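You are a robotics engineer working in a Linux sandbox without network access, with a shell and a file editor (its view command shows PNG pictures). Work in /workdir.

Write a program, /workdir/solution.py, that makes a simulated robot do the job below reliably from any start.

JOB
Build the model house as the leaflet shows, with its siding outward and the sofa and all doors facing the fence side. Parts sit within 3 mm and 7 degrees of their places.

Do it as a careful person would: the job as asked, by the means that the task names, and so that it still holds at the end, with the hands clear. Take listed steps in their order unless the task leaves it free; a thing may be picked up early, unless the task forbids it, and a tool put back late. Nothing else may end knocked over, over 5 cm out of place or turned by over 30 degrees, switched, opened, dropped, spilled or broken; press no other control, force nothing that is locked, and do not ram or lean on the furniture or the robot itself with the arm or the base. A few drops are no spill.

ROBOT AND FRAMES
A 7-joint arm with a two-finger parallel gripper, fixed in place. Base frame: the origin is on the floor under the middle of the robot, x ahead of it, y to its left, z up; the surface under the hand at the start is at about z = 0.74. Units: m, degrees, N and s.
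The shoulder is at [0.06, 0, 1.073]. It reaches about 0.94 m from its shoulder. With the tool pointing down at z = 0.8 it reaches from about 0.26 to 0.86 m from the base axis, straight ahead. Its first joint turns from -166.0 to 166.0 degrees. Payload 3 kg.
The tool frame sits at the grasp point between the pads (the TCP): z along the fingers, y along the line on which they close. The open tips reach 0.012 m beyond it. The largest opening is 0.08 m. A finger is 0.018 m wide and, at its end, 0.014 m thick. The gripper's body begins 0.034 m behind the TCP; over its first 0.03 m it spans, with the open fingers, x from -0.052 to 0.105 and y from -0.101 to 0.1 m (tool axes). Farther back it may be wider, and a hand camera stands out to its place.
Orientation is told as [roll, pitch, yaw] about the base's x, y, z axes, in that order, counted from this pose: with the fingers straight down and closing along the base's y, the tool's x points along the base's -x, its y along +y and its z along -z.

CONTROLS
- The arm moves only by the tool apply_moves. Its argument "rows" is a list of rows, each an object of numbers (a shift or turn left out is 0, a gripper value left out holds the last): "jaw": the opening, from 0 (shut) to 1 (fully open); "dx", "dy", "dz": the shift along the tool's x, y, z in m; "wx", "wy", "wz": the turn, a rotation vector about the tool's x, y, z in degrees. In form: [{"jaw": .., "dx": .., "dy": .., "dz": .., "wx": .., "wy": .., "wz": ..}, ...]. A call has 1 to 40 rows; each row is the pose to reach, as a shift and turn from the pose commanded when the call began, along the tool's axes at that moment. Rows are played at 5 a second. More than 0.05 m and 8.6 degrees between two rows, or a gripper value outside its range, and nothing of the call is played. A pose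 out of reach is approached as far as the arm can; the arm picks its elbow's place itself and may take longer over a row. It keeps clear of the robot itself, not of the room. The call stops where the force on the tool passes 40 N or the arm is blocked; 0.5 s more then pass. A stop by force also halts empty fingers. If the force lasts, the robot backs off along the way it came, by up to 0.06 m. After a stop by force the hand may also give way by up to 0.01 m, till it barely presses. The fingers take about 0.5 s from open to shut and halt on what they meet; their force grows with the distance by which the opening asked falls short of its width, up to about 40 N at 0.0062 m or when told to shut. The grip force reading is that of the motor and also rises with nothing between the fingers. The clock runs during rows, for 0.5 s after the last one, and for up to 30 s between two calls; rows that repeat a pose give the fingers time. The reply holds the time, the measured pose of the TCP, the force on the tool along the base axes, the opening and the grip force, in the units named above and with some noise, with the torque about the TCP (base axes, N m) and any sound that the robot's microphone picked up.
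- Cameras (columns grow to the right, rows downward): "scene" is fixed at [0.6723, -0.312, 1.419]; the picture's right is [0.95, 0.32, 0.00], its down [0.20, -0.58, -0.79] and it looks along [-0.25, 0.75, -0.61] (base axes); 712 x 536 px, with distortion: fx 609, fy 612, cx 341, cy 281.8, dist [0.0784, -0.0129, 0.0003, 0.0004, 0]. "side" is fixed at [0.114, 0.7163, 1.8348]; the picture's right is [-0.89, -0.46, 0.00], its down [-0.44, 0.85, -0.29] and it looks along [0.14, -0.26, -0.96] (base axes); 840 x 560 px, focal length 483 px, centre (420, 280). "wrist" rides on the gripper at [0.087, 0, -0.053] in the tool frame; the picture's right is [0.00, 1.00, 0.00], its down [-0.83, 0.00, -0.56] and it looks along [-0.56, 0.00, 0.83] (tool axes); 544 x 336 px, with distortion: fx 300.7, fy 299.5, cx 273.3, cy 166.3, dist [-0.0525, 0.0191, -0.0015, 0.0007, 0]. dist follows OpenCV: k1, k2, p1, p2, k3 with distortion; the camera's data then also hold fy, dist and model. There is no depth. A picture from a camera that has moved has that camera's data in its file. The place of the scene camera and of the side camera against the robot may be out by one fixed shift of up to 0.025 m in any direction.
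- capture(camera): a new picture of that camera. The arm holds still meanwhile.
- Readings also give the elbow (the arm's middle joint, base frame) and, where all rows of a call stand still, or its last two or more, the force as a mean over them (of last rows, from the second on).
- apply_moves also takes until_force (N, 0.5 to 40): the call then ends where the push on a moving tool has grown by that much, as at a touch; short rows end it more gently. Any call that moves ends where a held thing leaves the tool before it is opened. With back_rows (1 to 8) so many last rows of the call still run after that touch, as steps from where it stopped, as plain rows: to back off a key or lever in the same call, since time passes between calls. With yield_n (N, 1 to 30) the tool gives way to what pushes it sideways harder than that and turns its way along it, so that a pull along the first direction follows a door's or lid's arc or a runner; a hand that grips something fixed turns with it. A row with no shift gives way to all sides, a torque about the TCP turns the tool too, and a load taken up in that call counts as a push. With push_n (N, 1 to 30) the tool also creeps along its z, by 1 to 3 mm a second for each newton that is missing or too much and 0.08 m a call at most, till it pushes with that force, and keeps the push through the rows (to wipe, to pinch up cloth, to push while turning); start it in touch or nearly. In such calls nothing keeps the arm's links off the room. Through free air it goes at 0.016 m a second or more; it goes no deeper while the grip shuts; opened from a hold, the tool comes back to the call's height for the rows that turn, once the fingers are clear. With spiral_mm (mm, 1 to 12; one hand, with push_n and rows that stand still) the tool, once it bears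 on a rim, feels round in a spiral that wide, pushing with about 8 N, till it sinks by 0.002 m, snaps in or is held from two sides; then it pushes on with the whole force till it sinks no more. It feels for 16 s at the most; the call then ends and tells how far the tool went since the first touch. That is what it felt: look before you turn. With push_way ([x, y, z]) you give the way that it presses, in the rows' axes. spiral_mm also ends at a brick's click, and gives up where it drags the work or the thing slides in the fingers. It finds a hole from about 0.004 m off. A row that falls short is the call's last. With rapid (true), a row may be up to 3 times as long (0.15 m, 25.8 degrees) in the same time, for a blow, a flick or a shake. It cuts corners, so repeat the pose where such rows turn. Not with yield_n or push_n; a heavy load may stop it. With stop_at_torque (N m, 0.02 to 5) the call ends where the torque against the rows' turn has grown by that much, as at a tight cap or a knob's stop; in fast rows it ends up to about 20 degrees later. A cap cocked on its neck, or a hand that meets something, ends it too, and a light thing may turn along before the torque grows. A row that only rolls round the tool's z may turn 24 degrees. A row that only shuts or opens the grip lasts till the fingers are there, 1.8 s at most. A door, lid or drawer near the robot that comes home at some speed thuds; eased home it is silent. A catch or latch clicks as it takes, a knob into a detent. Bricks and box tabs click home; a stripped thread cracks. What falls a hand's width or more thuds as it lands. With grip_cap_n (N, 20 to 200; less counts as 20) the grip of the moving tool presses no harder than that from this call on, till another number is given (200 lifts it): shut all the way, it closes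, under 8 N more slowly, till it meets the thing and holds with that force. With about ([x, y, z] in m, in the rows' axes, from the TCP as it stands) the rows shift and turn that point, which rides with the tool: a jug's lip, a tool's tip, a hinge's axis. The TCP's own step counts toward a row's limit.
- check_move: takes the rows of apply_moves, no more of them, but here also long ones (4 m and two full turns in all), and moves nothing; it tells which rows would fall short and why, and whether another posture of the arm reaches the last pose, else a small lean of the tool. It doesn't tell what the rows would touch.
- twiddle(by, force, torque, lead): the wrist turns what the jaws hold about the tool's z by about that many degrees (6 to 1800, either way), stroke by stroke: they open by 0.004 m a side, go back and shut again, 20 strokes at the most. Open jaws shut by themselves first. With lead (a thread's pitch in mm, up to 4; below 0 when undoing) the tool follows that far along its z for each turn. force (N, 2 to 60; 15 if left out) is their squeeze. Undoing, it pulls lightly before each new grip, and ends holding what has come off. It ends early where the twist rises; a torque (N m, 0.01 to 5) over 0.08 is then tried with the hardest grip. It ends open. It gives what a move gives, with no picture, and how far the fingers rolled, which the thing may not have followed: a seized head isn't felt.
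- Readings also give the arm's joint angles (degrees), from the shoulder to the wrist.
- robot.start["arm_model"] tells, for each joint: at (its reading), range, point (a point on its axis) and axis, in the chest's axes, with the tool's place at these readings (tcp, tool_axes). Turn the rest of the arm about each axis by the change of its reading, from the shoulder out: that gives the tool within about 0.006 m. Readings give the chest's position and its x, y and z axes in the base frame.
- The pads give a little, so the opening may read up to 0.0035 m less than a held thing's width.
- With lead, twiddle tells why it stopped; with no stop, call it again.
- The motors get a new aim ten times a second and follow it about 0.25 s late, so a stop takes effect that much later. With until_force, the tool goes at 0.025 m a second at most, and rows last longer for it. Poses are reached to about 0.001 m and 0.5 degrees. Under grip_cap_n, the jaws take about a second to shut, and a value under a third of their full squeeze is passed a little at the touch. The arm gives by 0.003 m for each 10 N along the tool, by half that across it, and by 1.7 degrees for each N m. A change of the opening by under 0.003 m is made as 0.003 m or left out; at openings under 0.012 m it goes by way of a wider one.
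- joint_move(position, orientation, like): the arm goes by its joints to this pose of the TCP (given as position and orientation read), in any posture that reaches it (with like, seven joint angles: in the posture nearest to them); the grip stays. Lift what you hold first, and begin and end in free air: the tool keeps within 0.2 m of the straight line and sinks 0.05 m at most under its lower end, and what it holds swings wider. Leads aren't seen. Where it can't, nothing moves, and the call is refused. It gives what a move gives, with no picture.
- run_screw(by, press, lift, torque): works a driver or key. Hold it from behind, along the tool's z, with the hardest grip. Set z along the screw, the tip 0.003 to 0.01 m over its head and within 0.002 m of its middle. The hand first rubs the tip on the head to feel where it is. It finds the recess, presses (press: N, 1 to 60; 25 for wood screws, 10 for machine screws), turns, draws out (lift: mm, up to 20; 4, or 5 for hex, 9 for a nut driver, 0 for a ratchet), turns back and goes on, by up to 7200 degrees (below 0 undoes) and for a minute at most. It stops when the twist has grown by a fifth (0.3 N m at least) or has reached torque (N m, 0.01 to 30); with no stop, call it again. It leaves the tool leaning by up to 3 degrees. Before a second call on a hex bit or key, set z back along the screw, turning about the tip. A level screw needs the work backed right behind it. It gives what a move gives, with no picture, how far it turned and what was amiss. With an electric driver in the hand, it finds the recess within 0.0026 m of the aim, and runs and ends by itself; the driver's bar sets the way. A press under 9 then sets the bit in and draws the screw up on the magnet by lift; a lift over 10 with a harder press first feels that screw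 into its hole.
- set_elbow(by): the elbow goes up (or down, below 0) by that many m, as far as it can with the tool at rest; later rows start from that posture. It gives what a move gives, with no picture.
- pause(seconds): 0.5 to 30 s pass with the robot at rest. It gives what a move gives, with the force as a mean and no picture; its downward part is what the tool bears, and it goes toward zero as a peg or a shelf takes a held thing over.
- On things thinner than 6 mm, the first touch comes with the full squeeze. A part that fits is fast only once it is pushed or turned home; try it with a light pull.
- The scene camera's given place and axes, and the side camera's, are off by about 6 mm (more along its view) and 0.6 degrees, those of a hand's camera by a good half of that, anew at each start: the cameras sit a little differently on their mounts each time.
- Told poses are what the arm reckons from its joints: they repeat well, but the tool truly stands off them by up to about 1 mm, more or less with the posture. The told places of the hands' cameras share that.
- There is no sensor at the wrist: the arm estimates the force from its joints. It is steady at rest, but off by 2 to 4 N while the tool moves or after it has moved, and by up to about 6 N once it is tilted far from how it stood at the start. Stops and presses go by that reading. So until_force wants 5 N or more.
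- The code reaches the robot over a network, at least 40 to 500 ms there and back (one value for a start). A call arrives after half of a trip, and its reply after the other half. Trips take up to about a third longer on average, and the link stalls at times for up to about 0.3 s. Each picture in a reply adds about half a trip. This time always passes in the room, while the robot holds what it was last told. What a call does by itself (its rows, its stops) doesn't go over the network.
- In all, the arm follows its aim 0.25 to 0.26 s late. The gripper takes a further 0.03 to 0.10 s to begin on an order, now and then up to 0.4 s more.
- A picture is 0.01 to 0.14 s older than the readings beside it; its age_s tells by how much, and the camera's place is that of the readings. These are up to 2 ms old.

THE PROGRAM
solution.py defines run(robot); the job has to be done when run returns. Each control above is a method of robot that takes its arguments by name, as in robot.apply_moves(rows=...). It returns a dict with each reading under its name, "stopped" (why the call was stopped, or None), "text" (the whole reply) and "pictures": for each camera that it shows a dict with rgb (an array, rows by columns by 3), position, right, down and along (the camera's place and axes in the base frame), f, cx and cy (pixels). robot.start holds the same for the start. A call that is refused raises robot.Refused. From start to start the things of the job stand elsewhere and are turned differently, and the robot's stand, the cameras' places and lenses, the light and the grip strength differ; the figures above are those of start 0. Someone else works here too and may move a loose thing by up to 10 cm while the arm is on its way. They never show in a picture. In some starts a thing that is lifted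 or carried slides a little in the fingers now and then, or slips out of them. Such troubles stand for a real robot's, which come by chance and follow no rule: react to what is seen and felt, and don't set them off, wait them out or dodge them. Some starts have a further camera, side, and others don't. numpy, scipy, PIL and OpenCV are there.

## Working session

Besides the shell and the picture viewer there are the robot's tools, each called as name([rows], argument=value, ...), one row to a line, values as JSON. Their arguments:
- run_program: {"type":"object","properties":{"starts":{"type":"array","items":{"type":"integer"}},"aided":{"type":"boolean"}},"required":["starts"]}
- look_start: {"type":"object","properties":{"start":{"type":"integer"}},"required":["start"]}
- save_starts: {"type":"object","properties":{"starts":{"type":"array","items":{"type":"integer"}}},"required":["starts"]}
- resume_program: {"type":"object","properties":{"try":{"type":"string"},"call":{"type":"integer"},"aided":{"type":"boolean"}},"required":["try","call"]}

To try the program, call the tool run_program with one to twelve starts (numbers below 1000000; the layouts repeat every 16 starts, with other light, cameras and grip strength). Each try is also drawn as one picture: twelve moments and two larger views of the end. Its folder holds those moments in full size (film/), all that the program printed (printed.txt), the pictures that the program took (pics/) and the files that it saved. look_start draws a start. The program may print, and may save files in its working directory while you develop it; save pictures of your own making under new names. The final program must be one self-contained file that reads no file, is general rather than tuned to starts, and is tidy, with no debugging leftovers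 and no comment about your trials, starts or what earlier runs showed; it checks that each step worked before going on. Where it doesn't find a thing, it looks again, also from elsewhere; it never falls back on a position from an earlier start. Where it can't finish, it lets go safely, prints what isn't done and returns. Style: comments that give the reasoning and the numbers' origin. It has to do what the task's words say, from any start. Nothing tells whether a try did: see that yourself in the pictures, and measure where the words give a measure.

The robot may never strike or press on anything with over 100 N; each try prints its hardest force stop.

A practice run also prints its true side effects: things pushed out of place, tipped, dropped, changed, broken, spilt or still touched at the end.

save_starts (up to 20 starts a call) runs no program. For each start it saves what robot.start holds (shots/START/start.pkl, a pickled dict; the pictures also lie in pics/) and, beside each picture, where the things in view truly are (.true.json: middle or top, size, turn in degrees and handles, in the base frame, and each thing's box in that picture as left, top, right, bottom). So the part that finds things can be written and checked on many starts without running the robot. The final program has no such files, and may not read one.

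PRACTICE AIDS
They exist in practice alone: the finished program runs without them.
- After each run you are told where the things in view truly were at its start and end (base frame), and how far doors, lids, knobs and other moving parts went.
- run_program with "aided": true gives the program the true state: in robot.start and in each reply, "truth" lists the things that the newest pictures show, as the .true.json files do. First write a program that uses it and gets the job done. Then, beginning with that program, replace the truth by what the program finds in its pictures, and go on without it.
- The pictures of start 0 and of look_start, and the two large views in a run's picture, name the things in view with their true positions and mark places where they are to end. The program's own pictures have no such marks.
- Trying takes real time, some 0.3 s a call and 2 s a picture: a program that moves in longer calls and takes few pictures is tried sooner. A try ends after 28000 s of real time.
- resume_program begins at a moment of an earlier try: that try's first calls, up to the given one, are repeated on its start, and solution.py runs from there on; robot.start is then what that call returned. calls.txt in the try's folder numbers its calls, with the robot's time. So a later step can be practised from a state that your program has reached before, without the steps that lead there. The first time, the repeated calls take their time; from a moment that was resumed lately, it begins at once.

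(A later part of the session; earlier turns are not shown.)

```bash
cd /workdir && cat src/f_plan.py src/g_move.py
```

```text
# ---------------------------------------------------------------- planning grasps

def skin(corners, step):
    """Points about a step apart (mm in, m out) on the faces of a convex solid."""
    points = []
    for a, b, c in corners[ConvexHull(corners).simplices]:
        n = int(max(np.linalg.norm([a - b, b - c, c - a], axis=1)) / step) + 1
        points += [a + (b - a) * i / n + (c - a) * j / n for i in range(n + 1) for j in range(n + 1 - i)]
    _, first = np.unique(np.round(np.array(points) / step), axis=0, return_index=True)
    return np.r_[corners, np.array(points)[first]] * MM


@functools.cache
def skin_of(shape):
    return np.concatenate([skin(corners / MM, 5) for corners in shape.corners])


# The hand in tool axes, from its data and side views: body, plug, camera, its bracket and the
# last link with its handle. A finger is taken as the hull of its tip and its slanting shank.
HAND = np.concatenate([
    skin(np.r_[box(36, 202, (-35, -34)), box(64, 206, (-105, -95))], 8),
    skin(box((-53, -20), 36, (-100, -44)), 8), skin(box((72, 106), 40, (-75, -36)), 8),
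    skin(box((20, 85), 30, (-100, -58)), 12), skin(drum(190, -150, -108, 16), 20)])
HAND_CORNERS = HAND[ConvexHull(HAND).vertices]
FINGER_SKIN = skin(np.r_[box(18, (0, 14.4), (-5, 12)), box(21, (0, 27), (-34, -21))], 3)
PAD_SPOTS = np.array([(x, 0, z) for x in np.arange(-7.5, 8) for z in range(-4, 12)])   # one for each square mm
WRIST_RADIUS = 0.062
STANDOFF = 0.06   # this far above a grasp, the part is in the middle of the hand camera's picture
BACK = 0.025      # and this far back from it, the pads are off the part


def finger_points(opening):
    one = FINGER_SKIN + opening / 2 * Y
    return np.r_[one, one * [1, -1, 1]]


def backed(tool, distance=BACK):
    """The tool drawn back from a grasp: as straight up as its pads can slide along the part."""
    return pose(distance * unit(Z - tool[2, 1] * tool[:3, 1])) @ tool


class Room:
    """Obstacles, each with all that lies under it: what clears them can also go straight up."""

    def __init__(self, bodies, floor):
        solids = [(planes @ inv(body.at), apply(body.at, corners))
                  for body in bodies for planes, corners in zip(body.shape.solids, body.shape.corners)]
        self.floor = floor
        self.planes = [planes[planes[:, 2] > -0.5] for planes, _ in solids]
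        self.lows = np.reshape([corners.min(0) - Z for _, corners in solids], (-1, 3))
        self.highs = np.reshape([corners.max(0) for _, corners in solids], (-1, 3))

    def gap(self, points, enough):
        """The least distance (a lower bound) of the points from the obstacles, up to enough."""
        axes = np.ascontiguousarray(points.T)
        low, high = axes.min(1), axes.max(1)
        least = min(enough, low[2] - self.floor)
        for k in np.flatnonzero(np.maximum(low - self.highs, self.lows - high).max(1) < least):
            near = ((axes < self.highs[k, :, None] + least) & (axes > self.lows[k, :, None] - least)).all(0)
            if near.any():
                least = min(least, outside(self.planes[k], points[near]).min())
        return least

    def hand_gap(self, tool, wrist, hinge, enough):
        """The same for the hand without its fingers, and for the wrist."""
        wrist = wrist + np.outer([-0.05, 0, 0.05], hinge)
        return min(self.gap(apply(tool, HAND), enough), self.gap(wrist, enough + WRIST_RADIUS) - WRIST_RADIUS)

    def passes(self, tools, load, margin):
        """Whether the arm reaches all these poses with room round the hand and its load."""
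        angles, wrists, hinges = reach_for(np.array(tools))
        return joint_room(angles).min() > 0 and all(
            min(self.gap(apply(tool, load), margin), self.hand_gap(tool, wrist, hinge, margin)) > 0.99 * margin
            for tool, wrist, hinge in zip(tools, wrists, hinges))


class Grasp:
    """The tool's pose in a part's frame, the width between the pads, the area (square mm)
    that a pad covers, and how poor a hold it is."""

    def __init__(self, tool, width, area, cost):
        self.tool, self.width, self.area, self.cost = tool, width, area, cost


def grasps_across(shape, corners, k):
    """The grasps that close along one axis of a box, every 10 degrees round that axis (in mm)."""
    low, high = corners.min(0), corners.max(0)
    middle, half, closing = (low + high) / 2, (high - low) / 2, np.eye(3)[k]
    face = [n for n in range(3) if n != k]
    # A face narrower than the pad is held as well as it can be once the pad covers it.
    full = np.prod(np.minimum(2 * half[face], 16))
    for angle in range(0, 360, 10):
        along = apply(turn(closing, angle), -np.eye(3)[face[1]])
        axes = np.c_[np.cross(closing, along), closing, along]
        marks, deepest = [[middle[n]] for n in range(3)], np.full(3, np.nan)
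        for n in face:
            marks[n] += [middle[n] + s * (half[n] - d) for s in (-1, 1) for d in (-5, -2, 0, 2, 5, 9) if d < half[n]]
            if abs(along[n]) > 0.6 and half[n] < 6:
                # A part that lies flat is taken with the fingertips 1.4 mm off what it lies on.
                floor = (shape.high if along[n] > 0 else shape.low)[n] / MM
                deepest[n] = floor - np.sign(along[n]) * (np.abs(axes[n]) @ (9, 0, 12) + 1.4)
                marks[n] += [deepest[n], deepest[n] - np.sign(along[n])]
        for point in itertools.product(*marks):
            pad = PAD_SPOTS @ axes.T + point
            on = (np.abs(pad - middle) <= half + 0.01).all(1)
            if on.sum() < (8 if (point == deepest).any() else 0.4 * full):
                continue
            # A narrow face under the pads' back edge alone gets wedged there.
            if PAD_SPOTS[on, 2].max() < 9:
                continue
            # Off-centre holds let the part's weight and the push of seating it turn it.
            lever = pad[on].mean(0) - shape.middle / MM
            cost = (4 * max(0, 1 - on.sum() / full) + 20 / on.sum() + 0.03 * np.linalg.norm(lever[:2])
                    + 0.03 * abs(PAD_SPOTS[on, 0].mean()) + 0.008 * half[k])
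            yield pose(np.multiply(point, MM), axes), 2 * half[k] * MM, on.sum(), cost


@functools.cache
def grasps_of(shape):
    out = []
    for corners, axes in shape.grips:
        for tool, *rest in itertools.chain(*(grasps_across(shape, corners, "xyz".index(axis)) for axis in axes)):
            behind = ((tool[:3, 3] - shape.hull) @ tool[:3, 2]).max()
            if behind < 0.030 or shape.clearance(apply(tool, HAND[::3])).min() > 4 * MM:
                out += [Grasp(tool @ turn(Z, flip), *rest) for flip in (0, 180)]
    return out, np.array([g.tool for g in out]), np.array([g.cost for g in out])


@functools.cache
def rests_of(shape):
    """The poses in which a part can be left over a spot of the table, and how unwelcome each is.

    A squat part may also be let go with a lean, from which it falls upright.
    """
    def lying(rot):
        points = apply(rot, shape.hull - shape.middle)
        return shift(z=-points[:, 2].min()) @ rot @ pose(-shape.middle)

    out = []
    for side in SIDES_UP:
        points = apply(lying(side), shape.hull)
        foot = points[points[:, 2] < 1 * MM, :2]
        margin = min(foot.max(0).min(), -foot.min(0).max())
        tipping = np.degrees(np.arctan2(margin, apply(lying(side), shape.middle)[2]))
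        if tipping > 2.5:
            out.append((lying(side), 1.5 + 10 / tipping))
        for axis, lean in itertools.product((X, Y), (-20, -10, 10, 20)) if side is SIDES_UP[0] else ():
            if tipping > abs(lean) + 5:
                out.append((lying(turn(axis, lean)), 1.5 + 10 / (tipping - abs(lean)) + abs(lean) / 10))
    return out


class Hold:
    """A way to have a grasp on a part that lies somewhere: in which of its like poses, and how wide."""

    def __init__(self, like, opening, cost):
        self.like, self.opening, self.cost = like, opening, cost


class Leg:
    """One carry: from a start to an end, with one grasp."""

    def __init__(self, start, end, index):
        self.start, self.index, self.grasp = start.body, index, start.grasps[index]
        self.take = start.hold(index, True)
        self.cost = self.grasp.cost + self.take.cost + end.hold(index, False).cost


class Stand:
    """All grasps on a part in one pose, for leaving it and for taking it.

    Their costs start as cheap lower bounds, and are made true on demand.
    """

    def __init__(self, body, room):
        self.body, self.room, self.judged = body, room, {}
        self.grasps, tools, self.grasp_costs = grasps_of(body.shape)
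        tools = body.at @ np.array(body.shape.likes)[:, None] @ tools
        lean = np.degrees(np.arccos(np.clip(-tools[..., 2, 2], -1, 1)))
        fair = lean < 82
        tools, lean = tools[fair], lean[fair]
        hand = (tools[:, 2, :3] @ HAND_CORNERS.T).min(1) + tools[:, 2, 3] - room.floor
        tips = tools[:, 2, 3] - np.abs(tools[:, 2, :3]) @ (9 * MM, 0, 12 * MM) - room.floor
        clear = (hand > 4 * MM) & (tips > 1 * MM)
        fair[fair], tools, lean = clear, tools[clear], lean[clear]
        angles = reach_for(tools)[0]
        joints = np.minimum(joint_room(angles), joint_room(reach_for(raised(tools, 1.5 * STANDOFF))[0]))
        self.strain = np.full(fair.shape, np.inf, np.float32)
        self.strain[fair] = np.where(joints > 3, lean / 30 + (lean / 40) ** 2 + 0.002 * np.abs(angles[:, 6])
                                     + np.maximum(0, 20 / np.maximum(joints, 3) - 1) / 2, np.inf)
        cramp = np.zeros(fair.shape, np.float32)
        cramp[fair] = np.maximum(0, 15 * MM / hand[clear] - 1) + np.maximum(0, 5 * MM / tips[clear] - 2)
        self.bounds = self.strain + cramp
        self.costs = {taking: self.bounds.min(0) for taking in (False, True)}

    def judge(self, k, index, taking):
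        grasp, shape = self.grasps[index], self.body.shape
        at = self.body.at @ shape.likes[k]
        tool = at @ grasp.tool
        ends = [tool, backed(tool)] if abs(tool[2, 1]) > 0.1 else [tool]
        hand = best = None
        for spare in (7 * MM, 4 * MM, 2 * MM) if taking else (3 * MM, 2 * MM):
            # Openings under 12 mm are made by way of a wider one.
            opening = float(np.clip(grasp.width + 2 * spare, 12.5 * MM, FULL_OPENING))
            points = finger_points(opening)
            gap = min(self.room.gap(apply(end, points), 2.5 * MM) for end in ends)
            if gap > 1 * MM:
                hand = hand or min(self.room.hand_gap(end, *reach_for(end)[1:], 15 * MM) for end in ends)
                if hand < 4 * MM:
                    return None
                # The fingers must also get past the part itself on their way down or up.
                way = [tool, backed(tool, 0.008), backed(tool), raised(backed(tool), 0.02)]
                own = shape.clearance(apply(inv(at), np.concatenate([apply(p, points) for p in way]))).min()
                cost = 5 * MM / gap - 2 + max(0, (5 if taking else 3) * MM / max(own, 1e-6) - 1)
                if own > 0.9 * MM and (best is None or cost < best[0]):
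                    best = cost, opening
                if cost < 0.01:
                    break
        return best and Hold(shape.likes[k], best[1], best[0] + self.strain[k, index] + 15 * MM / hand - 1)

    def hold(self, index, taking):
        """The best Hold for one grasp, or None."""
        if (index, taking) not in self.judged:
            best = None
            for k in np.argsort(self.bounds[:, index]):
                if self.bounds[k, index] >= (best.cost - 0.05 if best else np.inf):
                    break
                hold = self.judge(k, index, taking)
                if hold and (best is None or hold.cost < best.cost):
                    best = hold
            self.judged[index, taking] = best
            self.costs[taking][index] = best.cost if best else np.inf
        return self.judged[index, taking]

    def bounds_to(self, end):
        return self.grasp_costs + self.costs[True] + end.costs[False]

    def carry_to(self, end, start_first=False):
        """The cheapest Leg to another Stand, or None. The more cramped one is best judged first."""
        bounds, best = self.bounds_to(end), None
        ends = [(self, True), (end, False)][::1 if start_first else -1]
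        for tried, index in enumerate(np.argsort(bounds)):
            # The longer the search has lasted, the less a small gain is worth.
            if bounds[index] >= (best.cost - 0.1 - 0.004 * tried if best else np.inf):
                break
            if all(stand.hold(index, taking) for stand, taking in ends):
                best = min(filter(None, (best, Leg(self, end, index))), key=lambda leg: leg.cost)
        return best


def cheapest_way(stands, tolls):
    """From the first Stand to the second, by way of any others: (cost, first Leg, where that ends).

    The shortest way by lower bounds is made true leg by leg, till it holds.
    """
    legs, count = {}, len(stands)
    weights = np.array([[a.bounds_to(b).min() for b in stands] for a in stands])
    while True:
        costs, before = dijkstra(np.where(np.isfinite(weights), weights + tolls, 0), indices=0,
                                 return_predecessors=True)
        if np.isinf(costs[1]):
            return None
        way = [1]
        while way[0] != 0:
            way.insert(0, before[way[0]])
        untried = [pair for pair in zip(way, way[1:]) if pair not in legs]
        if not untried:
            return costs[1], legs[0, way[1]], way[1]
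        a, b = untried[0] if untried[0][0] == 0 else untried[-1]
        legs[a, b] = stands[a].carry_to(stands[b], start_first=a == 0)
        for i, j in [(a, k) for k in range(count)] + [(k, b) for k in range(count)]:
            if (i, j) not in legs:
                weights[i, j] = stands[i].bounds_to(stands[j]).min()
        weights[a, b] = legs[a, b].cost if legs[a, b] else np.inf
# ---------------------------------------------------------------- moving among the things

TABLE = 0.74          # roughly; it is measured on the base
CLEAR = 0.02          # kept round the hand and its load on the way
TALLEST = {"thing": 0.30, "part": 0.09, "loose part": 0.06}   # leaflet, wall in the rack, roof


class Mover:
    """Knows what lies where, and moves the hand among it."""

    def __init__(self, robot):
        self.arm, self.sight = Arm(robot), Tracer()
        self.things, self.carriers = {}, {}
        self.table, self.top = TABLE, None
        self.unknown = TALLEST["thing"]   # up to this height something unknown may stand anywhere
        self.held = None
        self.lost = {}   # parts that aren't where they were, at their last known poses

    def put(self, body, carrier=None):
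        self.things[body.name], self.carriers[body.name] = body, carrier

    def follow(self, body):
        """Takes a new pose of a known thing; what it carries moves along."""
        move = body.at @ inv(self.things[body.name].at)
        self.things[body.name] = body
        for rider in list(self.things.values()):
            if self.carriers[rider.name] == body.name:
                self.follow(rider.moved(move @ rider.at))

    def others(self, name=None):
        """All that may hide the named thing."""
        return [b for b in [*self.things.values(), self.held] if b and b.name != name]

    def room(self, without=None, unknown=0.0):
        return Room([b for b in self.things.values() if b.name != without], self.table + unknown)

    def load(self, opening):
        points = finger_points(max(opening or 0, self.arm.width))
        return np.r_[points, apply(self.held.at, skin_of(self.held.shape))] if self.held else points

    def margin(self):
        """A lost part may lie on top of anything."""
        return TALLEST["loose part"] if self.lost else CLEAR

    def way_to(self, target, opening=None):
        """Up, across and down, no higher than the things in between require; None if there is none."""
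        room, load, start = self.room(unknown=self.unknown), self.load(opening), self.arm.aim
        for level in np.arange(min(start[2, 3], target[2, 3]), self.table + 0.45, 0.015):
            path = swing(*(raised(p, max(0, level - p[2, 3])) for p in (start, target)))
            if room.passes(path, load, self.margin()):
                return [*path, target]
        return None

    def travel(self, target, opening=None):
        self.arm.raise_elbow()
        path = self.way_to(target, opening)
        if not (path and self.arm.go(path, opening)):
            self.go_round(target, opening)

    def go_round(self, target, opening):
        """Where the straight way fails, the arm goes by its joints, high above everything."""
        high = self.table + TALLEST["thing"] + 0.1
        above = [with_stance(np.r_[(SHOULDER + (p[:3, 3] - SHOULDER) * min(1, 0.6 / np.linalg.norm(p[:3, 3] - SHOULDER)))[:2], high],
                             (np.clip(stance(p)[0], -100, 190), 0, 0)) for p in (self.arm.aim, target)]
        self.arm.go(self.way_to(above[0]) or [raised(self.arm.aim, high - self.arm.aim[2, 3])])
        path = self.arm.jump(above[1]) and self.way_to(target, opening)
        if not (path and self.arm.go(path, opening)):
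            raise Trouble("the arm can't get there")

    def look_at(self, target, distance, dip, headings):
        """A picture of a point, from the first of these headings that the arm has room for."""
        room, load = self.room(unknown=self.unknown), self.load(FULL_OPENING)
        for farther, steeper in ((0, 0), (0, 8), (0, -8), (0.04, 0), (0.04, 16), (0.04, -16), (0.1, 0), (0.1, 25), (0.1, -25)):
            for heading in headings:
                tool = aimed(target, heading, dip + steeper, distance + farther)
                if joint_room(reach_for(tool)[0]) > 8 and room.passes([tool], load, self.margin()):
                    self.travel(tool, None if self.held else FULL_OPENING)
                    return self.arm.look()
        return None
```

```bash
cd /workdir && cat src/e_arm.py src/d_trace.py
```

```text
# ---------------------------------------------------------------- the arm

DOWN = pose(rot=np.diag([-1.0, 1.0, -1.0]))   # the tool at orientation [0, 0, 0]
# From the arm model: the shoulder, the two long links with their elbow offset,
# and the way from the TCP back and aside to the wrist's middle joint.
SHOULDER = np.array([0.06, 0.0, 1.073])
UPPER_ARM, FOREARM, ELBOW_ASIDE, WRIST_BACK, WRIST_ASIDE = 0.316, 0.384, 0.0825, 0.207, 0.088
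# The elbow is straight at 27 degrees; 40 keeps 5 mm of reach in hand.
JOINT_RANGES = np.array([(-164, 164), (-99, 99), (-164, 164), (40, 174),
                         (-164, 164), (-33, 179), (-209, 119)], float)


def dot(a, b):
    return (a * b).sum(-1, keepdims=True)


def signed_angle(a, b, axis):
    return np.degrees(np.arctan2(dot(np.cross(a, b), axis), dot(a, b)))


def reach_for(tools):
    """For one pose or many: the joint angles with the elbow straight up, the wrist and its hinge."""
    along = tools[..., :3, 2]
    flange = tools[..., :3, 3] - WRIST_BACK * along - SHOULDER
    upper, fore = np.hypot(UPPER_ARM, ELBOW_ASIDE), np.hypot(FOREARM, ELBOW_ASIDE)
    lead1, lead2 = np.arctan2(ELBOW_ASIDE, UPPER_ARM), np.arctan2(ELBOW_ASIDE, FOREARM)
    forearm = unit(flange * [1, 1, 0])
    # The wrist's offset lies in the plane of forearm and tool, which depends on it in turn.
    for _ in range(5):
        aside = unit(forearm - dot(forearm, along) * along)
        aside *= np.sign(dot(aside * [1, 1, 0], flange))
        wrist = flange - WRIST_ASIDE * aside
        span, out = np.sqrt(dot(wrist, wrist)), unit(wrist * [1, 1, 0])
        bend = np.arccos(np.clip((span ** 2 - upper ** 2 - fore ** 2) / (2 * upper * fore), -1, 1)) + lead1 + lead2
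        lift = np.arccos(np.clip((span ** 2 + upper ** 2 - fore ** 2) / (2 * span * upper), -1, 1))
        lean = np.arccos(wrist[..., 2:] / span) - lift - lead1
        forearm = np.sin(lean + bend) * out + np.cos(lean + bend) * Z
    hinge = np.cross(aside, along)
    angles = [signed_angle(X, out, Z), np.degrees(lean), 0 * lean, np.degrees(bend),
              signed_angle(np.cross(Z, out), hinge, forearm), signed_angle(forearm, along, hinge),
              wrap(signed_angle(-aside, tools[..., :3, 0], along) + 45) - 45]
    return np.concatenate(angles, -1), wrist + SHOULDER, hinge


def joint_room(angles):
    """How many degrees the tightest joint has left."""
    return np.minimum(angles - JOINT_RANGES[:, 0], JOINT_RANGES[:, 1] - angles).min(-1)


def bearing(point):
    return np.degrees(np.arctan2(point[1] - SHOULDER[1], point[0] - SHOULDER[0]))


def stance(tool):
    """The tool's twist and lean (two angles) against the arm's own direction.

    The twist is counted so that it never runs through the last joint's stop.
    """
    rot = turn(Z, -bearing(tool[:3, 3])) @ tool @ DOWN
    roll = reach_for(tool)[0][6]
    twist = wrap(np.degrees(np.arctan2(rot[1, 0] - rot[0, 1], rot[0, 0] + rot[1, 1])) + roll) - roll
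    return np.r_[twist, np.degrees(step_of(rot @ turn(Z, -twist))[3:5])]


def with_stance(point, angles):
    lean = from_step(np.radians([0, 0, 0, angles[1], angles[2], 0]))
    return pose(point) @ turn(Z, bearing(point)) @ lean @ turn(Z, angles[0]) @ DOWN


def swing(a, b):
    """Poses on the way from a to b: straight, but bent round the robot where it is near."""
    near = min(0.30, *(np.linalg.norm((t[:3, 3] - SHOULDER)[:2]) for t in (a, b)))
    first, last = stance(a), stance(b)
    count = int(max(apart(a, b)[0] / 0.025, np.abs(last - first).max() / 10)) + 1
    out = [a]
    for share in np.arange(1, count + 1) / count:
        point = (1 - share) * a[:3, 3] + share * b[:3, 3] - SHOULDER
        point[:2] *= max(1, near / np.linalg.norm(point[:2]))
        out.append(with_stance(point + SHOULDER, first + share * (last - first)))
    return out


def between(a, b, share):
    return a @ from_step(share * step_of(inv(a) @ b))


class Trouble(Exception):
    """A step went wrong; the next try starts from what is seen then."""


class Arm:
    """Moves the tool through poses, and keeps the last readings.

    Rows count from the commanded pose, which is never told. It is reckoned as the aim,
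    with a Kalman filter that learns from the readings in free air.
    """
    ROW_SHIFT, ROW_TURN = 0.045, 8.0   # just under the limits for a row
    # The joints stick, so the tool stops about this far from its aim (m and radians).
    SCATTER = np.diag([0.4 * MM] * 3 + [np.radians(0.2)] * 3) ** 2

    def __init__(self, robot):
        self.robot, self.skew, self.gripping = robot, np.eye(4), False
        self.note(robot.start)
        self.aim, self.doubt = self.at, self.SCATTER

    def note(self, reply):
        rot = Rotation.from_euler("xyz", reply["orientation"], degrees=True).as_matrix()
        self.at = self.skew @ pose(reply["position"], rot) @ DOWN
        self.width, self.joints = reply["grip_width"], np.array(reply["joint angles"])
        self.force, self.stopped = np.array(reply["ft_force"]), reply["stopped"]

    def play(self, poses, opening=None, **options):
        """One call; tells whether the tool got to the last pose."""
        start = self.aim
        steps = [step_of(inv(start) @ p) for p in poses]
        rows = [dict(zip(("dx", "dy", "dz", "wx", "wy", "wz"), map(float, np.r_[s[:3], np.degrees(s[3:])])))
                for s in steps]
        for row in rows if opening is not None else ():
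            row["jaw"] = float(np.clip(opening / FULL_OPENING, 0, 1))
        try:
            self.note(self.robot.apply_moves(rows=rows, **options))
        except self.robot.Refused as refusal:
            raise Trouble(f"a move was refused ({refusal})") from refusal
        there = not self.stopped and apart(self.at, poses[-1])[0] < 6 * MM
        if self.stopped and "row's line" in self.stopped:
            line = [between(a, b, share) for a, b in zip([start, *poses], poses) for share in np.linspace(0, 1, 21)]
            self.aim = min(line, key=lambda p: np.linalg.norm((p - self.at)[:3, 3]))
        else:
            self.aim = poses[-1] if there else self.at
        carry = carry_over(pose((start - self.aim)[:3, 3]))
        self.doubt = carry @ self.doubt @ carry.T + self.SCATTER * ([0.05] * 3 + [0.002] * 3 if there else 0.5)
        if self.gripping and (self.width < 2 * MM or "left the tool" in (self.stopped or "")):
            self.gripping = False
            raise Trouble("it slipped out of the fingers")
        return there

    def learn(self):
        """Corrects the aim by a reading in free air."""
        gain = self.doubt @ np.linalg.inv(self.doubt + self.SCATTER)
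        error = gain @ np.r_[(self.at - self.aim)[:3, 3], step_of(self.at @ inv(self.aim))[3:]]
        self.aim = pose(self.aim[:3, 3] + error[:3], (from_step(error) @ self.aim)[:3, :3])
        self.doubt = self.doubt - gain @ self.doubt

    def go(self, path, opening=None, row=ROW_SHIFT, **options):
        """Follows a list of poses, starting and ending gently; tells whether it got there."""
        path = [self.aim, *path]
        sizes = [apart(a, b) for a, b in zip(path, path[1:])]
        marks = np.cumsum([0] + [max(d / row, angle / self.ROW_TURN, 1e-6) for d, angle in sizes])
        ease = np.ones(int(marks[-1]) + 3 if marks[-1] > 1 else 1)
        if len(ease) > 4:
            ease[[1, -2]] = 0.7
        if len(ease) > 2:
            ease[[0, -1]] = 0.35
        poses = []
        for mark in np.cumsum(ease) / ease.sum() * marks[-1]:
            k = min(np.searchsorted(marks, mark), len(sizes)) - 1
            poses.append(between(path[k], path[k + 1], (mark - marks[k]) / (marks[k + 1] - marks[k])))
        while poses:
            # Rotation vectors count from the call's first pose, so a call turns by less than half a turn.
            count = next((i for i, p in enumerate(poses[:40]) if apart(self.aim, p)[1] > 170), 40)
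            if not self.play(poses[:count], opening, **options):
                return False
            poses = poses[count:]
        if not options:
            self.learn()
        return True

    def grip(self, opening, **options):
        self.gripping = False
        self.play([self.aim], opening, **options)

    def feel_down(self, push, width):
        """Presses straight down and feels round in a spiral for the way in."""
        self.play([self.aim] * 3, push_n=push, spiral_mm=width / MM, push_way=(-self.aim[2, :3]).tolist())
        self.aim = self.at

    def raise_elbow(self):
        """Over many moves the elbow creeps aside, where it could meet the leaflet or a joint's stop."""
        if abs(self.joints[2]) > 45:
            self.note(self.robot.set_elbow(by=0.2))
            self.doubt = self.doubt + self.SCATTER
            self.learn()

    def jump(self, tool):
        """Goes by the joints, into the posture with the elbow up; tells whether it could."""
        angles = Rotation.from_matrix((tool @ DOWN)[:3, :3]).as_euler("xyz", degrees=True)
        try:
            self.note(self.robot.joint_move(position=tool[:3, 3].tolist(), orientation=angles.tolist(),
                                            like=reach_for(tool)[0].tolist()))
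        except self.robot.Refused:
            return False
        self.aim, self.doubt = self.at, self.SCATTER
        return not self.stopped

    def look(self):
        """A picture. Its told place and the readings differ by a nearly steady shift of about 1 mm;
        the readings are brought into the pictures' frame."""
        view = View(self.robot.capture(camera="wrist")["pictures"]["wrist"], self.width)
        change = pose(0.4 * (view.tool - self.at)[:3, 3])
        self.skew, self.at, self.aim = change @ self.skew, change @ self.at, change @ self.aim
        return view


def aimed(target, heading, dip, distance):
    """The tool pose whose camera looks at a point, along a heading and this far below level."""
    own_dip = np.degrees(np.arcsin(TOLD_MOUNT[2, 2]))
    tool = turn(Z, heading) @ turn(Y, dip - own_dip) @ DOWN
    return pose(target - apply(tool @ TOLD_MOUNT, distance * Z)) @ tool
# ---------------------------------------------------------------- finding a part that has fallen
# It may lie any way, on anything. So many thousand poses are tried against
# whatever the pictures show that the known things don't explain.

@functools.cache
def coat_of(shape, count=700):
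    """Points on a shape's surface with their normals and paints; any leading share is spread evenly."""
    hulls, dice = [ConvexHull(corners) for corners in shape.corners], np.random.default_rng(0)
    faces = np.concatenate([hull.points[hull.simplices] for hull in hulls])
    areas = np.linalg.norm(np.cross(faces[:, 1] - faces[:, 0], faces[:, 2] - faces[:, 0]), axis=1) / 2
    pick = dice.choice(len(faces), 8 * count, p=areas / areas.sum())
    points = (dice.dirichlet(np.ones(3), len(pick))[..., None] * faces[pick]).sum(1)
    normals = np.concatenate([hull.equations[:, :3] for hull in hulls])[pick]
    bare = shape.clearance(points + 0.2 * MM * normals) > 0
    coat, order, free = np.c_[points, 0.01 * normals][bare], [0], np.inf
    while len(order) < count:
        free = np.minimum(free, np.linalg.norm(coat - coat[order[-1]], axis=1))
        order.append(free.argmax())
    nearest = cKDTree(np.c_[shape.spot_points, 0.01 * shape.spot_normals] * [1, 1, 1, 3, 3, 3]).query(
        coat[order] * [1, 1, 1, 3, 3, 3])[1]
    return coat[order, :3], coat[order, 3:] / 0.01, shape.spot_paints[nearest], areas.sum() * bare.mean()


def cast(eye, ends, bodies):
    """For each sight line, the share of it that is free, and the index of the body that it meets."""
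    shares = np.array([body.shape.first_hit(apply(inv(body.at), eye), apply(inv(body.at), ends)) for body in bodies])
    return shares.min(0), shares.argmin(0)


def carried(poses, points):
    """Points at each of many poses, as (axis, pose, point)."""
    return (poses[:, :3, :3] @ points.T + poses[:, :3, 3:]).transpose(1, 0, 2)


class Ground:
    """The heights of the known things round a point."""

    def __init__(self, bodies, centre, span, floor):
        self.bodies, self.floor = bodies, floor
        self.corner, line = centre[:2] - span, np.arange(0, 2 * span, CELL)
        self.cells = np.stack(np.meshgrid(*(self.corner[:, None] + line), [floor], indexing="ij"), -1)[:, :, 0]
        eye = np.r_[centre[:2], floor + 100]   # so far up that its sight lines are upright
        self.cells[..., 2] += 100 * (1 - cast(eye, self.cells.reshape(-1, 3), bodies)[0].reshape(len(line), -1))
        # A point within a cell of a wall's side may lie beside that wall or on it.
        self.low, self.high = (f(self.cells[..., 2], 3) for f in (ndimage.minimum_filter, ndimage.maximum_filter))

    def gaps(self, poses, shape):
        """How far a shape at each pose is over the things at most and at least, and over the table."""
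        x, y, z = carried(poses, np.r_[shape.hull[::1 + len(shape.hull) // 24], coat_of(shape)[0][:60]])
        i, j = (np.clip(np.round((a - low) / CELL).astype(int), 0, len(self.low) - 1)
                for a, low in zip((x, y), self.corner))
        return (z - self.low[i, j]).min(1), (z - self.high[i, j]).min(1), z.min(1) - self.floor

    def amiss(self, poses, shape, entry):
        """By how much each pose floats, or sinks in deeper than a slot would let it."""
        most, least, table = self.gaps(poses, shape)
        return np.maximum(0, np.max([least - 2 * MM, -most - entry - 1 * MM, -table - 1 * MM], axis=0))


class Backdrop:
    """A picture, at half size, as evidence for a shape against the known things."""
    DOUBT = 0.1       # how alike a paint counts at worst
    CHANCE = 0.25     # what a line scores in the ridges by chance
    USUAL = 0.3       # the distance from which a picture counts as one
    EDGE_WORTH = 0.012   # an edge found weighs as much as a strip of paint this wide

    def __init__(self, sight, view, shape, others):
        self.view, self.shape, self.camera = view, shape, view.tool @ sight.mount
        others = [body.moved(view.tool @ body.at, False) if body.held else body
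                  for body in [*others, *fingers(view.opening)]]
        tint = view.tint[::2, ::2].reshape(-1, 3)
        size = view.tint[::2, ::2].shape[:2]
        lens = np.r_[np.c_[np.diag(view.focal), view.centre], [[0, 0, 1]]]
        rays = cv2.undistortPoints(2.0 * np.indices(size)[::-1].reshape(2, -1).T[:, None].copy(), lens, view.dist)
        rays = np.c_[rays[:, 0], np.ones(len(tint))] @ self.camera[:3, :3].T
        depth, met = cast(self.camera[:3, 3], self.camera[:3, 3] + rays, others)
        explained, plain = np.zeros((2, len(tint)), np.float32)
        known_edges = np.zeros((8, *size), np.uint8)
        for k, body in enumerate(others):
            own = np.flatnonzero((met == k) & (depth < 1))
            if len(own) and body.shape.paints:
                points = apply(inv(body.at), self.camera[:3, 3] + depth[own, None] * rays[own])
                spots = cKDTree(body.shape.spot_points).query(points, k=4)[1]
                for paint in set(body.shape.spot_paints):
                    near = (body.shape.spot_paints == paint)[spots].any(1)
                    explained[own] = np.maximum(explained[own], near * sight.likeness(tint[own], paint))
                plain[own] = 1
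                _, _, uv, normal = sight.outline(view, body, others, spacing=2)
                for aside in (-1, 0, 1):
                    known_edges[(way_of(normal) + aside) % 8, *(uv[:, ::-1] / 2).astype(int).T] = 1
        square = np.ones((3, 3), np.uint8)
        explained, plain = cv2.dilate(explained.reshape(size), square), cv2.erode(plain.reshape(size), square)
        self.depth = cv2.dilate(depth.reshape(size).astype(np.float32), square)
        self.paints, self.paint_of = np.unique(coat_of(shape)[2], return_inverse=True)
        self.colour = np.array([np.log((sight.likeness(tint, paint).reshape(size) + self.DOUBT)
                                       / (explained + self.DOUBT)) * plain for paint in self.paints])
        self.open = plain * (1 - np.array([cv2.dilate(mask, square) for mask in known_edges]))
        self.edges = {slack: (view.ridges(slack)[:, ::2, ::2] - self.CHANCE) * self.open for slack in (2, 4)}

    def lookup(self, points):
        """Rows and columns of camera points (axis first), whether they are in sight, and their pixels."""
        uv, inside = self.view.pixels(points.reshape(3, -1).T)
        column, row = (uv.T * inside / 2 + 0.5).astype(int).reshape(2, *points.shape[1:])
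        inside = inside.reshape(row.shape) & (points[2] < self.depth[row, column] + 2 * MM)
        return row, column, inside

    def oddness(self, points):
        """How much the picture looks like a piece of the shape at these points; NaN where they are hidden."""
        image = np.maximum(self.colour.max(0), 0) + 2 * np.maximum(self.edges[2].max(0), 0)
        row, column, inside = self.lookup(apply(inv(self.camera), points).T)
        return np.where(inside, image[row, column], np.nan)

    def score(self, poses, count, slack):
        """The evidence for each pose, from so many samples of paint and of edge."""
        shape, poses = self.shape, (inv(self.camera) @ poses).astype(np.float32)
        eyes = -(poses[:, None, :3, 3] @ poses[:, :3, :3])[:, 0]
        points, normals, _, area = coat_of(shape)
        facing = np.maximum(eyes @ normals[:count].T - (normals * points).sum(1)[:count], 0)
        points = carried(poses, points[:count])
        row, column, inside = self.lookup(points)
        # Each sample counts by the pixels that it stands for.
        paint = self.colour[self.paint_of[:count], row, column] * inside * facing * self.USUAL ** 2 / points[2] ** 3
        k = np.argsort(shape.rank)[:count]
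        f1, f2 = (eyes @ n[k].T - (n[k] * shape.points[k]).sum(1) > 0 for n in (shape.n1, shape.n2))
        points, ahead = carried(poses, shape.sharp[k]), (poses[:, :3, :3] @ shape.along[k].T).transpose(1, 0, 2)
        ahead = ahead[:2] - points[:2] * ahead[2] / points[2]
        row, column, inside = self.lookup(points)
        edges = self.edges[slack][way_of(np.stack([-ahead[1], ahead[0]], -1)), row, column] * np.hypot(*ahead)
        edges = edges * inside * ((f1 != f2) | (f1 & ~shape.rim_only[k])) * self.USUAL / points[2]
        return paint.mean(1) + edges.mean(1) * len(shape.points) * MM * self.EDGE_WORTH / area


class Tracer(Finder):
    """Finds a part however it lies."""
    dice = np.random.default_rng(0)

    def scattered(self, backdrops, shape, ground, count):
        """Poses of all kinds that rest on the ground where the pictures show something odd."""
        width = np.sort(shape.high - shape.low)[1]
        odd = np.array([b.oddness(ground.cells.reshape(-1, 3) + 0.2 * width * Z) for b in backdrops])
        odd = (np.nansum(odd, 0) / (np.isfinite(odd).sum(0) + 1)).reshape(ground.low.shape)
        odd = ndimage.gaussian_filter(odd, width / CELL / 3).ravel() ** 4 + 1e-12
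        poses = np.tile(np.eye(4), (count, 1, 1))
        # Half of them lie level on a side; the others lean, as against something.
        lean = self.dice.normal(size=(count, 3)) * [0.35, 0.35, 0] * (np.arange(count) % 2)[:, None]
        turns = Rotation.from_rotvec(lean) * Rotation.from_rotvec(np.outer(self.dice.uniform(0, 2 * np.pi, count), Z))
        poses[:, :3, :3] = turns.as_matrix() @ self.dice.choice(SQUARE_TURNS, count)
        poses[:, :3, 3] = (self.dice.choice(ground.cells.reshape(-1, 3), count, p=odd / odd.sum())
                           - poses[:, :3, :3] @ shape.middle)
        poses[:, 2, 3] -= ground.gaps(poses, shape)[0]
        return poses

    def shaken(self, poses, shape, size, copies):
        """Copies of each pose, moved at random by about this size; the first copy stays."""
        moves = self.dice.normal(size=(len(poses), copies, 6)) * size * np.repeat([1, 1 / shape.radius], 3)
        moves *= self.dice.uniform(0.2, 1.5, (len(poses), copies, 1))
        moves[:, ::2, 2:5] = moves[:, 0] = 0
        out = np.repeat(poses[:, None], copies, axis=1)
        out[..., :3, :3] = Rotation.from_rotvec(moves[..., 3:].reshape(-1, 3)).as_matrix().reshape(
            -1, copies, 3, 3) @ out[..., :3, :3]
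        out[..., :3, 3] += moves[..., :3] + (poses[:, None, :3, :3] - out[..., :3, :3]) @ shape.middle
        return out

    def trace(self, views, body, others, ground, hints, entry):
        """The best Finding of a part. hints: poses that it is likely to have; entry: how deep it may sit."""
        shape, sizes = body.shape, body.shape.high - body.shape.low
        backdrops = [Backdrop(self, view, shape, ground.bodies) for view in views]
        # A part turned over within its own outline looks much the same.
        flips = np.array([pose(shape.middle - rot @ shape.middle, rot) for rot in SQUARE_TURNS
                          if (np.abs(np.abs(rot @ sizes) - sizes) < 0.45 * sizes).all()])

        def score(poses, count, slack):
            return np.concatenate([sum(b.score(some, count, slack) for b in backdrops)
                                   - ground.amiss(some, shape, entry) / (20 * MM)
                                   for some in np.array_split(poses, 1 + len(poses) * count // 100000)])

        def bettered(poses, keep, size, count, slack):
            poses = poses[np.argsort(-score(poses, count, slack))[:keep]]
            for shrink in (1, 1, 0.8, 0.8, 0.6, 0.6, 0.45, 0.45):
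                tries = self.shaken(poses, shape, shrink * size, 24)
                best = score(tries.reshape(-1, 4, 4), count, slack).reshape(len(poses), -1).argmax(1)
                poses = tries[np.arange(len(poses)), best]
            return poses[np.argsort(-score(poses, count, slack))]

        def best_fit(poses):
            bodies = [self.fit(views, body.moved(at), others, (3, 3, 3, 4, 4, 4), (5, 3, 2))[0] for at in poses]
            found = [self.judge(views, b, others) for b in bodies]
            totals = score(np.array([b.at for b in bodies]), 700, 2) + [f.merit for f in found]
            self.log = sorted(['%.2f e%.2f p%.2f' % (t, f.edges, f.paint) for t, f in zip(totals, found)])[::-1][:4]
            return found[totals.argmax()]

        coarse = 2 * MM + shape.radius / 12
        poses = bettered(self.scattered(backdrops, shape, ground, 30000), 80, coarse, 100, 4)
        poses = np.r_[(distinct(poses, shape, 5)[:, None] @ flips).reshape(-1, 4, 4), hints]
        poses = bettered(distinct(bettered(poses, 60, 0.6 * coarse, 250, 4), shape, 10), 10, 0.25 * coarse, 700, 2)
        best = best_fit(distinct(poses, shape, 4)).body.at
        poses = bettered(distinct(best @ flips, shape, 24), 5, 0.25 * coarse, 700, 2)
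        return best_fit([best, *poses])


def misplacement(shape, at, goal):
    """How far a part is from another pose, or from one that looks the same: as a pose in that one's frame."""
    off = inv(goal) @ at
    yaw = yaw_of(off)
    return turn(Z, (wrap(yaw, shape.period) if shape.period else 0) - yaw) @ off


def distinct(poses, shape, count):
    """The first few of these poses that really differ."""
    out = []
    for at in poses:
        offs = (misplacement(shape, at, other) for other in out)
        if len(out) < count and all(np.abs(apply(off, shape.hull) - shape.hull).max() > 0.3 * shape.radius
                                    for off in offs):
            out.append(at)
    return np.array(out)
```

```bash
cd /workdir && cat dev/hooks.py dev/x_drop.py dev/lg.sh; ls -la runs/019_start8 | head -20; wc -l runs/019_start*/log.txt
```

```text
_wrap(Surveyor, 'candidates', after=lambda s, r, c, v, name, *a: L('cand', name, [_F(f) for f in r]))
_wrap(Surveyor, 'confirm', after=lambda s, r, c, v, f: L('  confirm', f.body.name, r is not None))
_wrap(Surveyor, 'calibrate', after=lambda s, r, c: L('calibrated', fmt(inv(TOLD_MOUNT) @ s.sight.mount), 'table %.4f' % s.table, _vs_truth(s.things['base'], s)))
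_wrap(Surveyor, 'survey', after=lambda s, r, c: (L('surveyed', [(_sn(b.shape), round(wrap(yaw_of(b.at) - yaw_of(s.things['rack'].at)))) for b in s.things.values() if 'wall' in b.name]), _dump(s, 'survey')))
_wrap(Mover, 'go_round', before=lambda s, *a: L('GO ROUND'))
def _lean(t): return np.degrees(np.arccos(-t[2, 2] * 0.99999)) * (1 if t[2, 0] > 0 else -1)
def _leg(s, leg):
    g = leg.grasp; t = leg.start.at @ leg.take.like @ g.tool
    L('TAKE', leg.start.name, 'c%.1f w%.0f a%d at %s lean %.0f j7 %.0f up %s' % (leg.cost, g.width / MM, g.area, np.round(g.tool[:3, 3] / MM), _lean(t), reach_for(t)[0][6], np.round(leg.start.at[2, :3], 2)))
_wrap(Builder, 'take', before=_leg, after=lambda s, r, c, leg: L('  taken w %.1f off %s' % (s.arm.width / MM, fmt(s.held.at @ leg.grasp.tool))))
def _sd(s, place):
    h = s.hold_at(place)
    if h and place.carrier in (None, 'rack') or h and abs(_lean(s.goal(place) @ h.like @ s.leg.grasp.tool)) > 5: L('  TO', place.carrier, np.round(place.at[:2, 3] / MM), 'up', np.round(place.rest[2, :3], 2), 'lean %.0f' % _lean(s.goal(place) @ h.like @ s.leg.grasp.tool))
_wrap(Builder, 'set_down', before=_sd)
_wrap(Builder, 'do', before=lambda s, step: _dump(s, 'do_' + step.name.replace(' ', '_')))
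_wrap(Tracker, 'see_part', after=lambda s, r, c, v, n: (L('  see_part', _F(r), fmt(inv(s.things[n].at) @ r.body.at), _vs_truth(r.body, s)), _dump(s, 'part')))
_wrap(Tracker, 'see_stand', before=lambda s, v, n: (s.things[n], _S['n']), after=lambda s, r, c, v, n: L('  see_stand' if c[1] == _S['n'] else '  STAND SOUGHT', n, _F(s.sight.judge(v, s.things[n], s.others(n))), fmt(inv(c[0].at) @ s.things[n].at)))
_wrap(Tracker, 'seen_at', after=lambda s, r, c, v, n, p: (L('  PLACED' if r else '  NOT PLACED', n, _F(s.found), fmt(inv(s.things[n].at) @ s.found.body.at), _vs_truth(s.found.body, s)), len(v) <= 2 and _dump(s, 'placed')))
def _after_go(s, r, c, path, opening=None, row=0, **o):
    if o.get('until_force'): L('  push%d' % o['until_force'], 'ok' if r else 'STOP', 'at-end %s F %s' % (np.round((s.at[:3, 3] - path[-1][:3, 3]) * 1000, 1), s.force))
_wrap(Arm, 'go', after=_after_go)
_wrap(Tracker, 'see_held', before=lambda s, v: s.held, after=lambda s, r, c, v: (L('  see_held', _F(r[0]), fmt(r[0].body.at @ inv(c.at)), '| slid', _F(r[1]), fmt(r[1].body.at @ inv(c.at)), 'SLID' if s.held is r[1].body else '', _vs_truth(s.held.moved(s.arm.at @ s.held.at), s)), _dump(s, 'held')))
_wrap(Arm, 'feel_down', before=lambda s, *a: s.at, after=lambda s, r, c, *a: L('  SPIRAL', np.round((s.at - c)[:3, 3] * 1000, 1), fmt(inv(c) @ s.at)))
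_wrap(Surveyor, 'fences_on', after=lambda s, r, c, *a: L('  fences_on', [_F(f) for f in r]))
_wrap(Surveyor, 'walls_on', after=lambda s, r, c, *a: L('  walls_on', [_F(f) for f in r]))
_wrap(Arm, 'look', after=lambda s, r, c: setattr(r, 'n', _S['n']))
def _traced(sight, r, c, views, body, others, ground, hints, entry):
    b = _S['b']; L('  trace', body.name, sight.log, np.round(apply(r.body.at, body.shape.middle), 3), 'up', np.round(r.body.at[2, :3], 2), _vs_truth(r.body, b))
    _dump(b, 'trace', views=[(v.n, v.opening) for v in views], old=(body.name, _sn(body.shape), body.at), corner=ground.corner, span=len(ground.low) * CELL / 2, hints=hints, entry=entry, result=r.body.at)
_wrap(Tracer, 'trace', after=_traced)
_wrap(Builder, '__init__', after=lambda s, r, c, robot: _S.update(b=s))
_wrap(Builder, 'finish', after=lambda s, r, c: (L('DONE', len(s.done)), _dump(s, 'end')))
_print = print
def print(*a, **k):
    if 'file' not in k: L('PRINT', *a)
    _print(*a, **k)
# dev experiment: lets each part go once, somewhere on its carry, to exercise the recovery
_dice = np.random.default_rng(int(abs(hash(float(time.time()))) % 1e6)); _dropped = set()
_travel = Mover.travel
def _dropping_travel(s, target, opening=None):
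    if not s.held or s.held.name in _dropped or not _DROP(s.held.name): return _travel(s, target, opening)
    _dropped.add(s.held.name); path = s.way_to(target)
    if not path: return _travel(s, target, opening)
    play = s.arm.play; share = _dice.uniform(0, 1.1)
    def cut(poses, opening=None, **o):
        k = min(int(share * len(poses)), len(poses) - 1); start = s.arm.aim; poses = poses[:k + 2]
        rows = [dict(zip(("dx", "dy", "dz", "wx", "wy", "wz"), map(float, np.r_[q[:3], np.degrees(q[3:])]))) for q in (step_of(inv(start) @ p) for p in poses)]
        for r in rows[k:]: r['jaw'] = min(1.0, (s.arm.width + 0.012) / 0.08)
        s.arm.note(s.arm.robot.apply_moves(rows=rows)); s.arm.aim = poses[-1] if not s.arm.stopped else s.arm.at; s.arm.gripping = False
        L('TEST DROP', s.held.name, 'share %.2f' % share, np.round(apply(s.arm.at @ s.held.at, s.held.shape.middle), 3)); s.arm.play = play
        raise Trouble('it slipped out of the fingers')
    s.arm.play = cut; s.arm.go(path)
Mover.travel = _dropping_travel
_DROP = lambda name: True
_insist0 = Builder.insist
def _go_on(s, step):
    try: return _insist0(s, step)
    except (Trouble, KeyError) as t:
        L('GAVE UP', step.name, t); _dump(s, 'gaveup')
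        if s.held: s.finish(); s.held = None
        s.lost.clear(); return 1
Builder.insist = _go_on
#!/bin/bash
# lg.sh run [from-line-pattern]
sed 's/^\[\([0-9]*\) [0-9]*s cpu[0-9]*\]/\1/' /workdir/runs/$1/log.txt | grep -v "taken\|cand \|confirm\|_on \[" | sed 's/-0\.0\b/0/g; s/ 0\.0\b/ 0/g; s/  */ /g' | cut -c1-${2:-170}
total 2020
drwxr-xr-x  5 agent agent    4096 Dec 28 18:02 .
drwxr-xr-x 45 agent agent    4096 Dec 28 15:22 ..
-rw-r--r--  1 agent agent  215698 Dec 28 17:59 calls.log
-rw-r--r--  1 agent agent   54974 Jan  1  1970 calls.txt
drwxr-xr-x  2 agent agent    4096 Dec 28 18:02 film
-rw-r--r--  1 agent agent 1452954 Jan  1  1970 film.png
-rw-r--r--  1 agent agent   96250 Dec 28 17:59 log.txt
drwxr-xr-x  2 agent agent   69632 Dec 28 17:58 pics
-rw-r--r--  1 agent agent    1908 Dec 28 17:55 printed.txt
-rw-r--r--  1 agent agent  128560 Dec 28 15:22 solution.py
drwxr-xr-x  2 agent agent   12288 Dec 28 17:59 st
   879 runs/019_start11/log.txt
   910 runs/019_start8/log.txt
  1789 total
```

```bash
cd /workdir && for r in 017_start* 018_start*; do :; done; for d in runs/017_* runs/018_* runs/019_*; do echo $d $(stat -c '%y' $d/solution.py | cut -c6-19) $(stat -c '%y' $d/log.txt | cut -c6-19) $(stat -c '%y' $d/film | cut -c6-19) $(wc -l < $d/calls.txt) $(ls $d/pics | grep -c png) $(tail -1 $d/log.txt | cut -c1-40); done; cat runs/019_start8/printed.txt; echo; cat runs/019_start11/printed.txt; df -h /workdir | tail -1
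```

```text
runs/017_start0 12-28 13:29:12 12-28 13:40:00 12-28 13:40:46 243 66 [243 451s cpu59] END
runs/017_start1 12-28 13:29:26 12-28 13:43:09 12-28 13:43:36 269 74 [269 594s cpu106] END
runs/017_start2 12-28 13:29:11 12-28 13:38:43 12-28 13:38:58 207 62 [207 460s cpu62] END
runs/017_start3 12-28 13:29:25 12-28 13:42:32 12-28 13:42:53 284 70 [284 594s cpu140] END
runs/017_start5 12-28 13:29:12 12-28 13:33:18 12-28 13:33:26 67 34 [67 158s cpu49] END
runs/017_start6 12-28 13:29:26 12-28 13:44:29 12-28 13:44:58 287 75 [287 678s cpu178] END
runs/017_start7 12-28 13:29:25 12-28 13:37:28 12-28 13:37:48 179 53 [179 367s cpu51] END
runs/017_start9 12-28 13:29:12 12-28 13:34:10 12-28 13:34:23 92 34 [92 196s cpu45] END
runs/018_start0 12-28 14:38:21 12-28 14:55:39 12-28 14:56:01 315 83 [315 647s cpu136] END
runs/018_start3 12-28 14:38:22 12-28 14:57:54 12-28 14:58:13 382 98 [382 704s cpu118] END
runs/018_start5 12-28 14:38:22 12-28 14:56:03 12-28 14:56:24 296 76 [296 645s cpu117] END
runs/018_start6 12-28 14:38:21 12-28 15:05:10 12-28 15:05:44 460 120 [460 944s cpu161] END
runs/019_start11 12-28 15:22:03 12-28 17:26:10 12-28 17:28:38 1979 730 [1979 5471s cpu2065] END
runs/019_start8 12-28 15:22:03 12-28 17:59:25 12-28 18:02:11 2310 883 [2310 7068s cpu2424] END
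sofa: it slipped out of the fingers
heater: it slipped out of the fingers
heater: it doesn't seem to sit right
heater: it slipped out of the fingers
heater: it isn't where it was
heater: it slipped out of the fingers
heater: it doesn't seem to sit right
left wall: it slipped out of the fingers
left wall: it doesn't seem to sit right
right wall: it slipped out of the fingers
door wall: it slipped out of the fingers
window wall: it slipped out of the fingers
garage: it slipped out of the fingers
attic floor: it slipped out of the fingers
window wall: the wall 4 wasn't found
window wall: the wall 4 wasn't found
window wall: the wall 4 wasn't found
window wall: the wall 4 wasn't found
window wall: the wall 4 wasn't found
window wall: the wall 4 wasn't found
window wall: the wall 4 wasn't found
window wall: the wall 4 wasn't found
garage roof: it slipped out of the fingers
garage roof: the garage roof wasn't found
garage roof: the garage roof wasn't found
garage roof: there is no way to take it to its place
garage roof: there is no way to take it to its place
garage roof: there is no way to take it to its place
garage roof: there is no way to take it to its place
garage roof: there is no way to take it to its place
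house roof: it slipped out of the fingers
pool: it slipped out of the fingers
pool: it doesn't go in
pool: it slipped out of the fingers
pool: it doesn't go in
pool: it slipped out of the fingers
pool: it doesn't go in
pool: it doesn't go in
pool: it doesn't go in
doghouse: it slipped out of the fingers
doghouse: it slipped out of the fingers
doghouse: it doesn't seem to sit right
chimney: it slipped out of the fingers
right fence: it slipped out of the fingers
right fence: it slipped out of the fingers
right fence: it slipped out of the fingers
right fence: it doesn't seem to sit right
left fence: it slipped out of the fingers
left fence: it slipped out of the fingers

sofa: it slipped out of the fingers
sofa: it doesn't seem to sit right
heater: it slipped out of the fingers
heater: there is no way to take it to its place
heater: there is no way to take it to its place
heater: there is no way to take it to its place
heater: there is no way to take it to its place
heater: there is no way to take it to its place
heater: there is no way to take it to its place
heater: there is no way to take it to its place
left wall: it slipped out of the fingers
right wall: it slipped out of the fingers
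right wall: it slipped out of the fingers
right wall: it doesn't seem to sit right
door wall: it slipped out of the fingers
door wall: the fingers met something
door wall: the fingers met something
window wall: it slipped out of the fingers
window wall: it slipped out of the fingers
garage: it slipped out of the fingers
garage: it doesn't go in
garage: it doesn't go in
garage: it doesn't go in
garage: it doesn't go in
garage: it doesn't go in
garage: it doesn't go in
garage: it doesn't go in
attic floor: it slipped out of the fingers
window wall: the wall 4 wasn't found
window wall: the wall 4 wasn't found
window wall: the wall 4 wasn't found
window wall: the wall 4 wasn't found
window wall: the wall 4 wasn't found
window wall: the wall 4 wasn't found
window wall: the wall 4 wasn't found
window wall: the wall 4 wasn't found
garage roof: it slipped out of the fingers
garage roof: there is no way to take it to its place
garage roof: there is no way to take it to its place
garage roof: there is no way to take it to its place
garage roof: there is no way to take it to its place
garage roof: there is no way to take it to its place
garage roof: there is no way to take it to its place
garage roof: there is no way to take it to its place
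house roof: it slipped out of the fingers
pool: it slipped out of the fingers
doghouse: it slipped out of the fingers
doghouse: it doesn't seem to sit right
chimney: it slipped out of the fingers
chimney: there is no way to take it to its place
chimney: there is no way to take it to its place
chimney: there is no way to take it to its place
chimney: there is no way to take it to its place
chimney: there is no way to take it to its place
chimney: there is no way to take it to its place
chimney: there is no way to take it to its place
right fence: it slipped out of the fingers
right fence: it doesn't seem to sit right
left fence: it slipped out of the fingers
/dev/vda        252G  2.6G   79G   4% /
```

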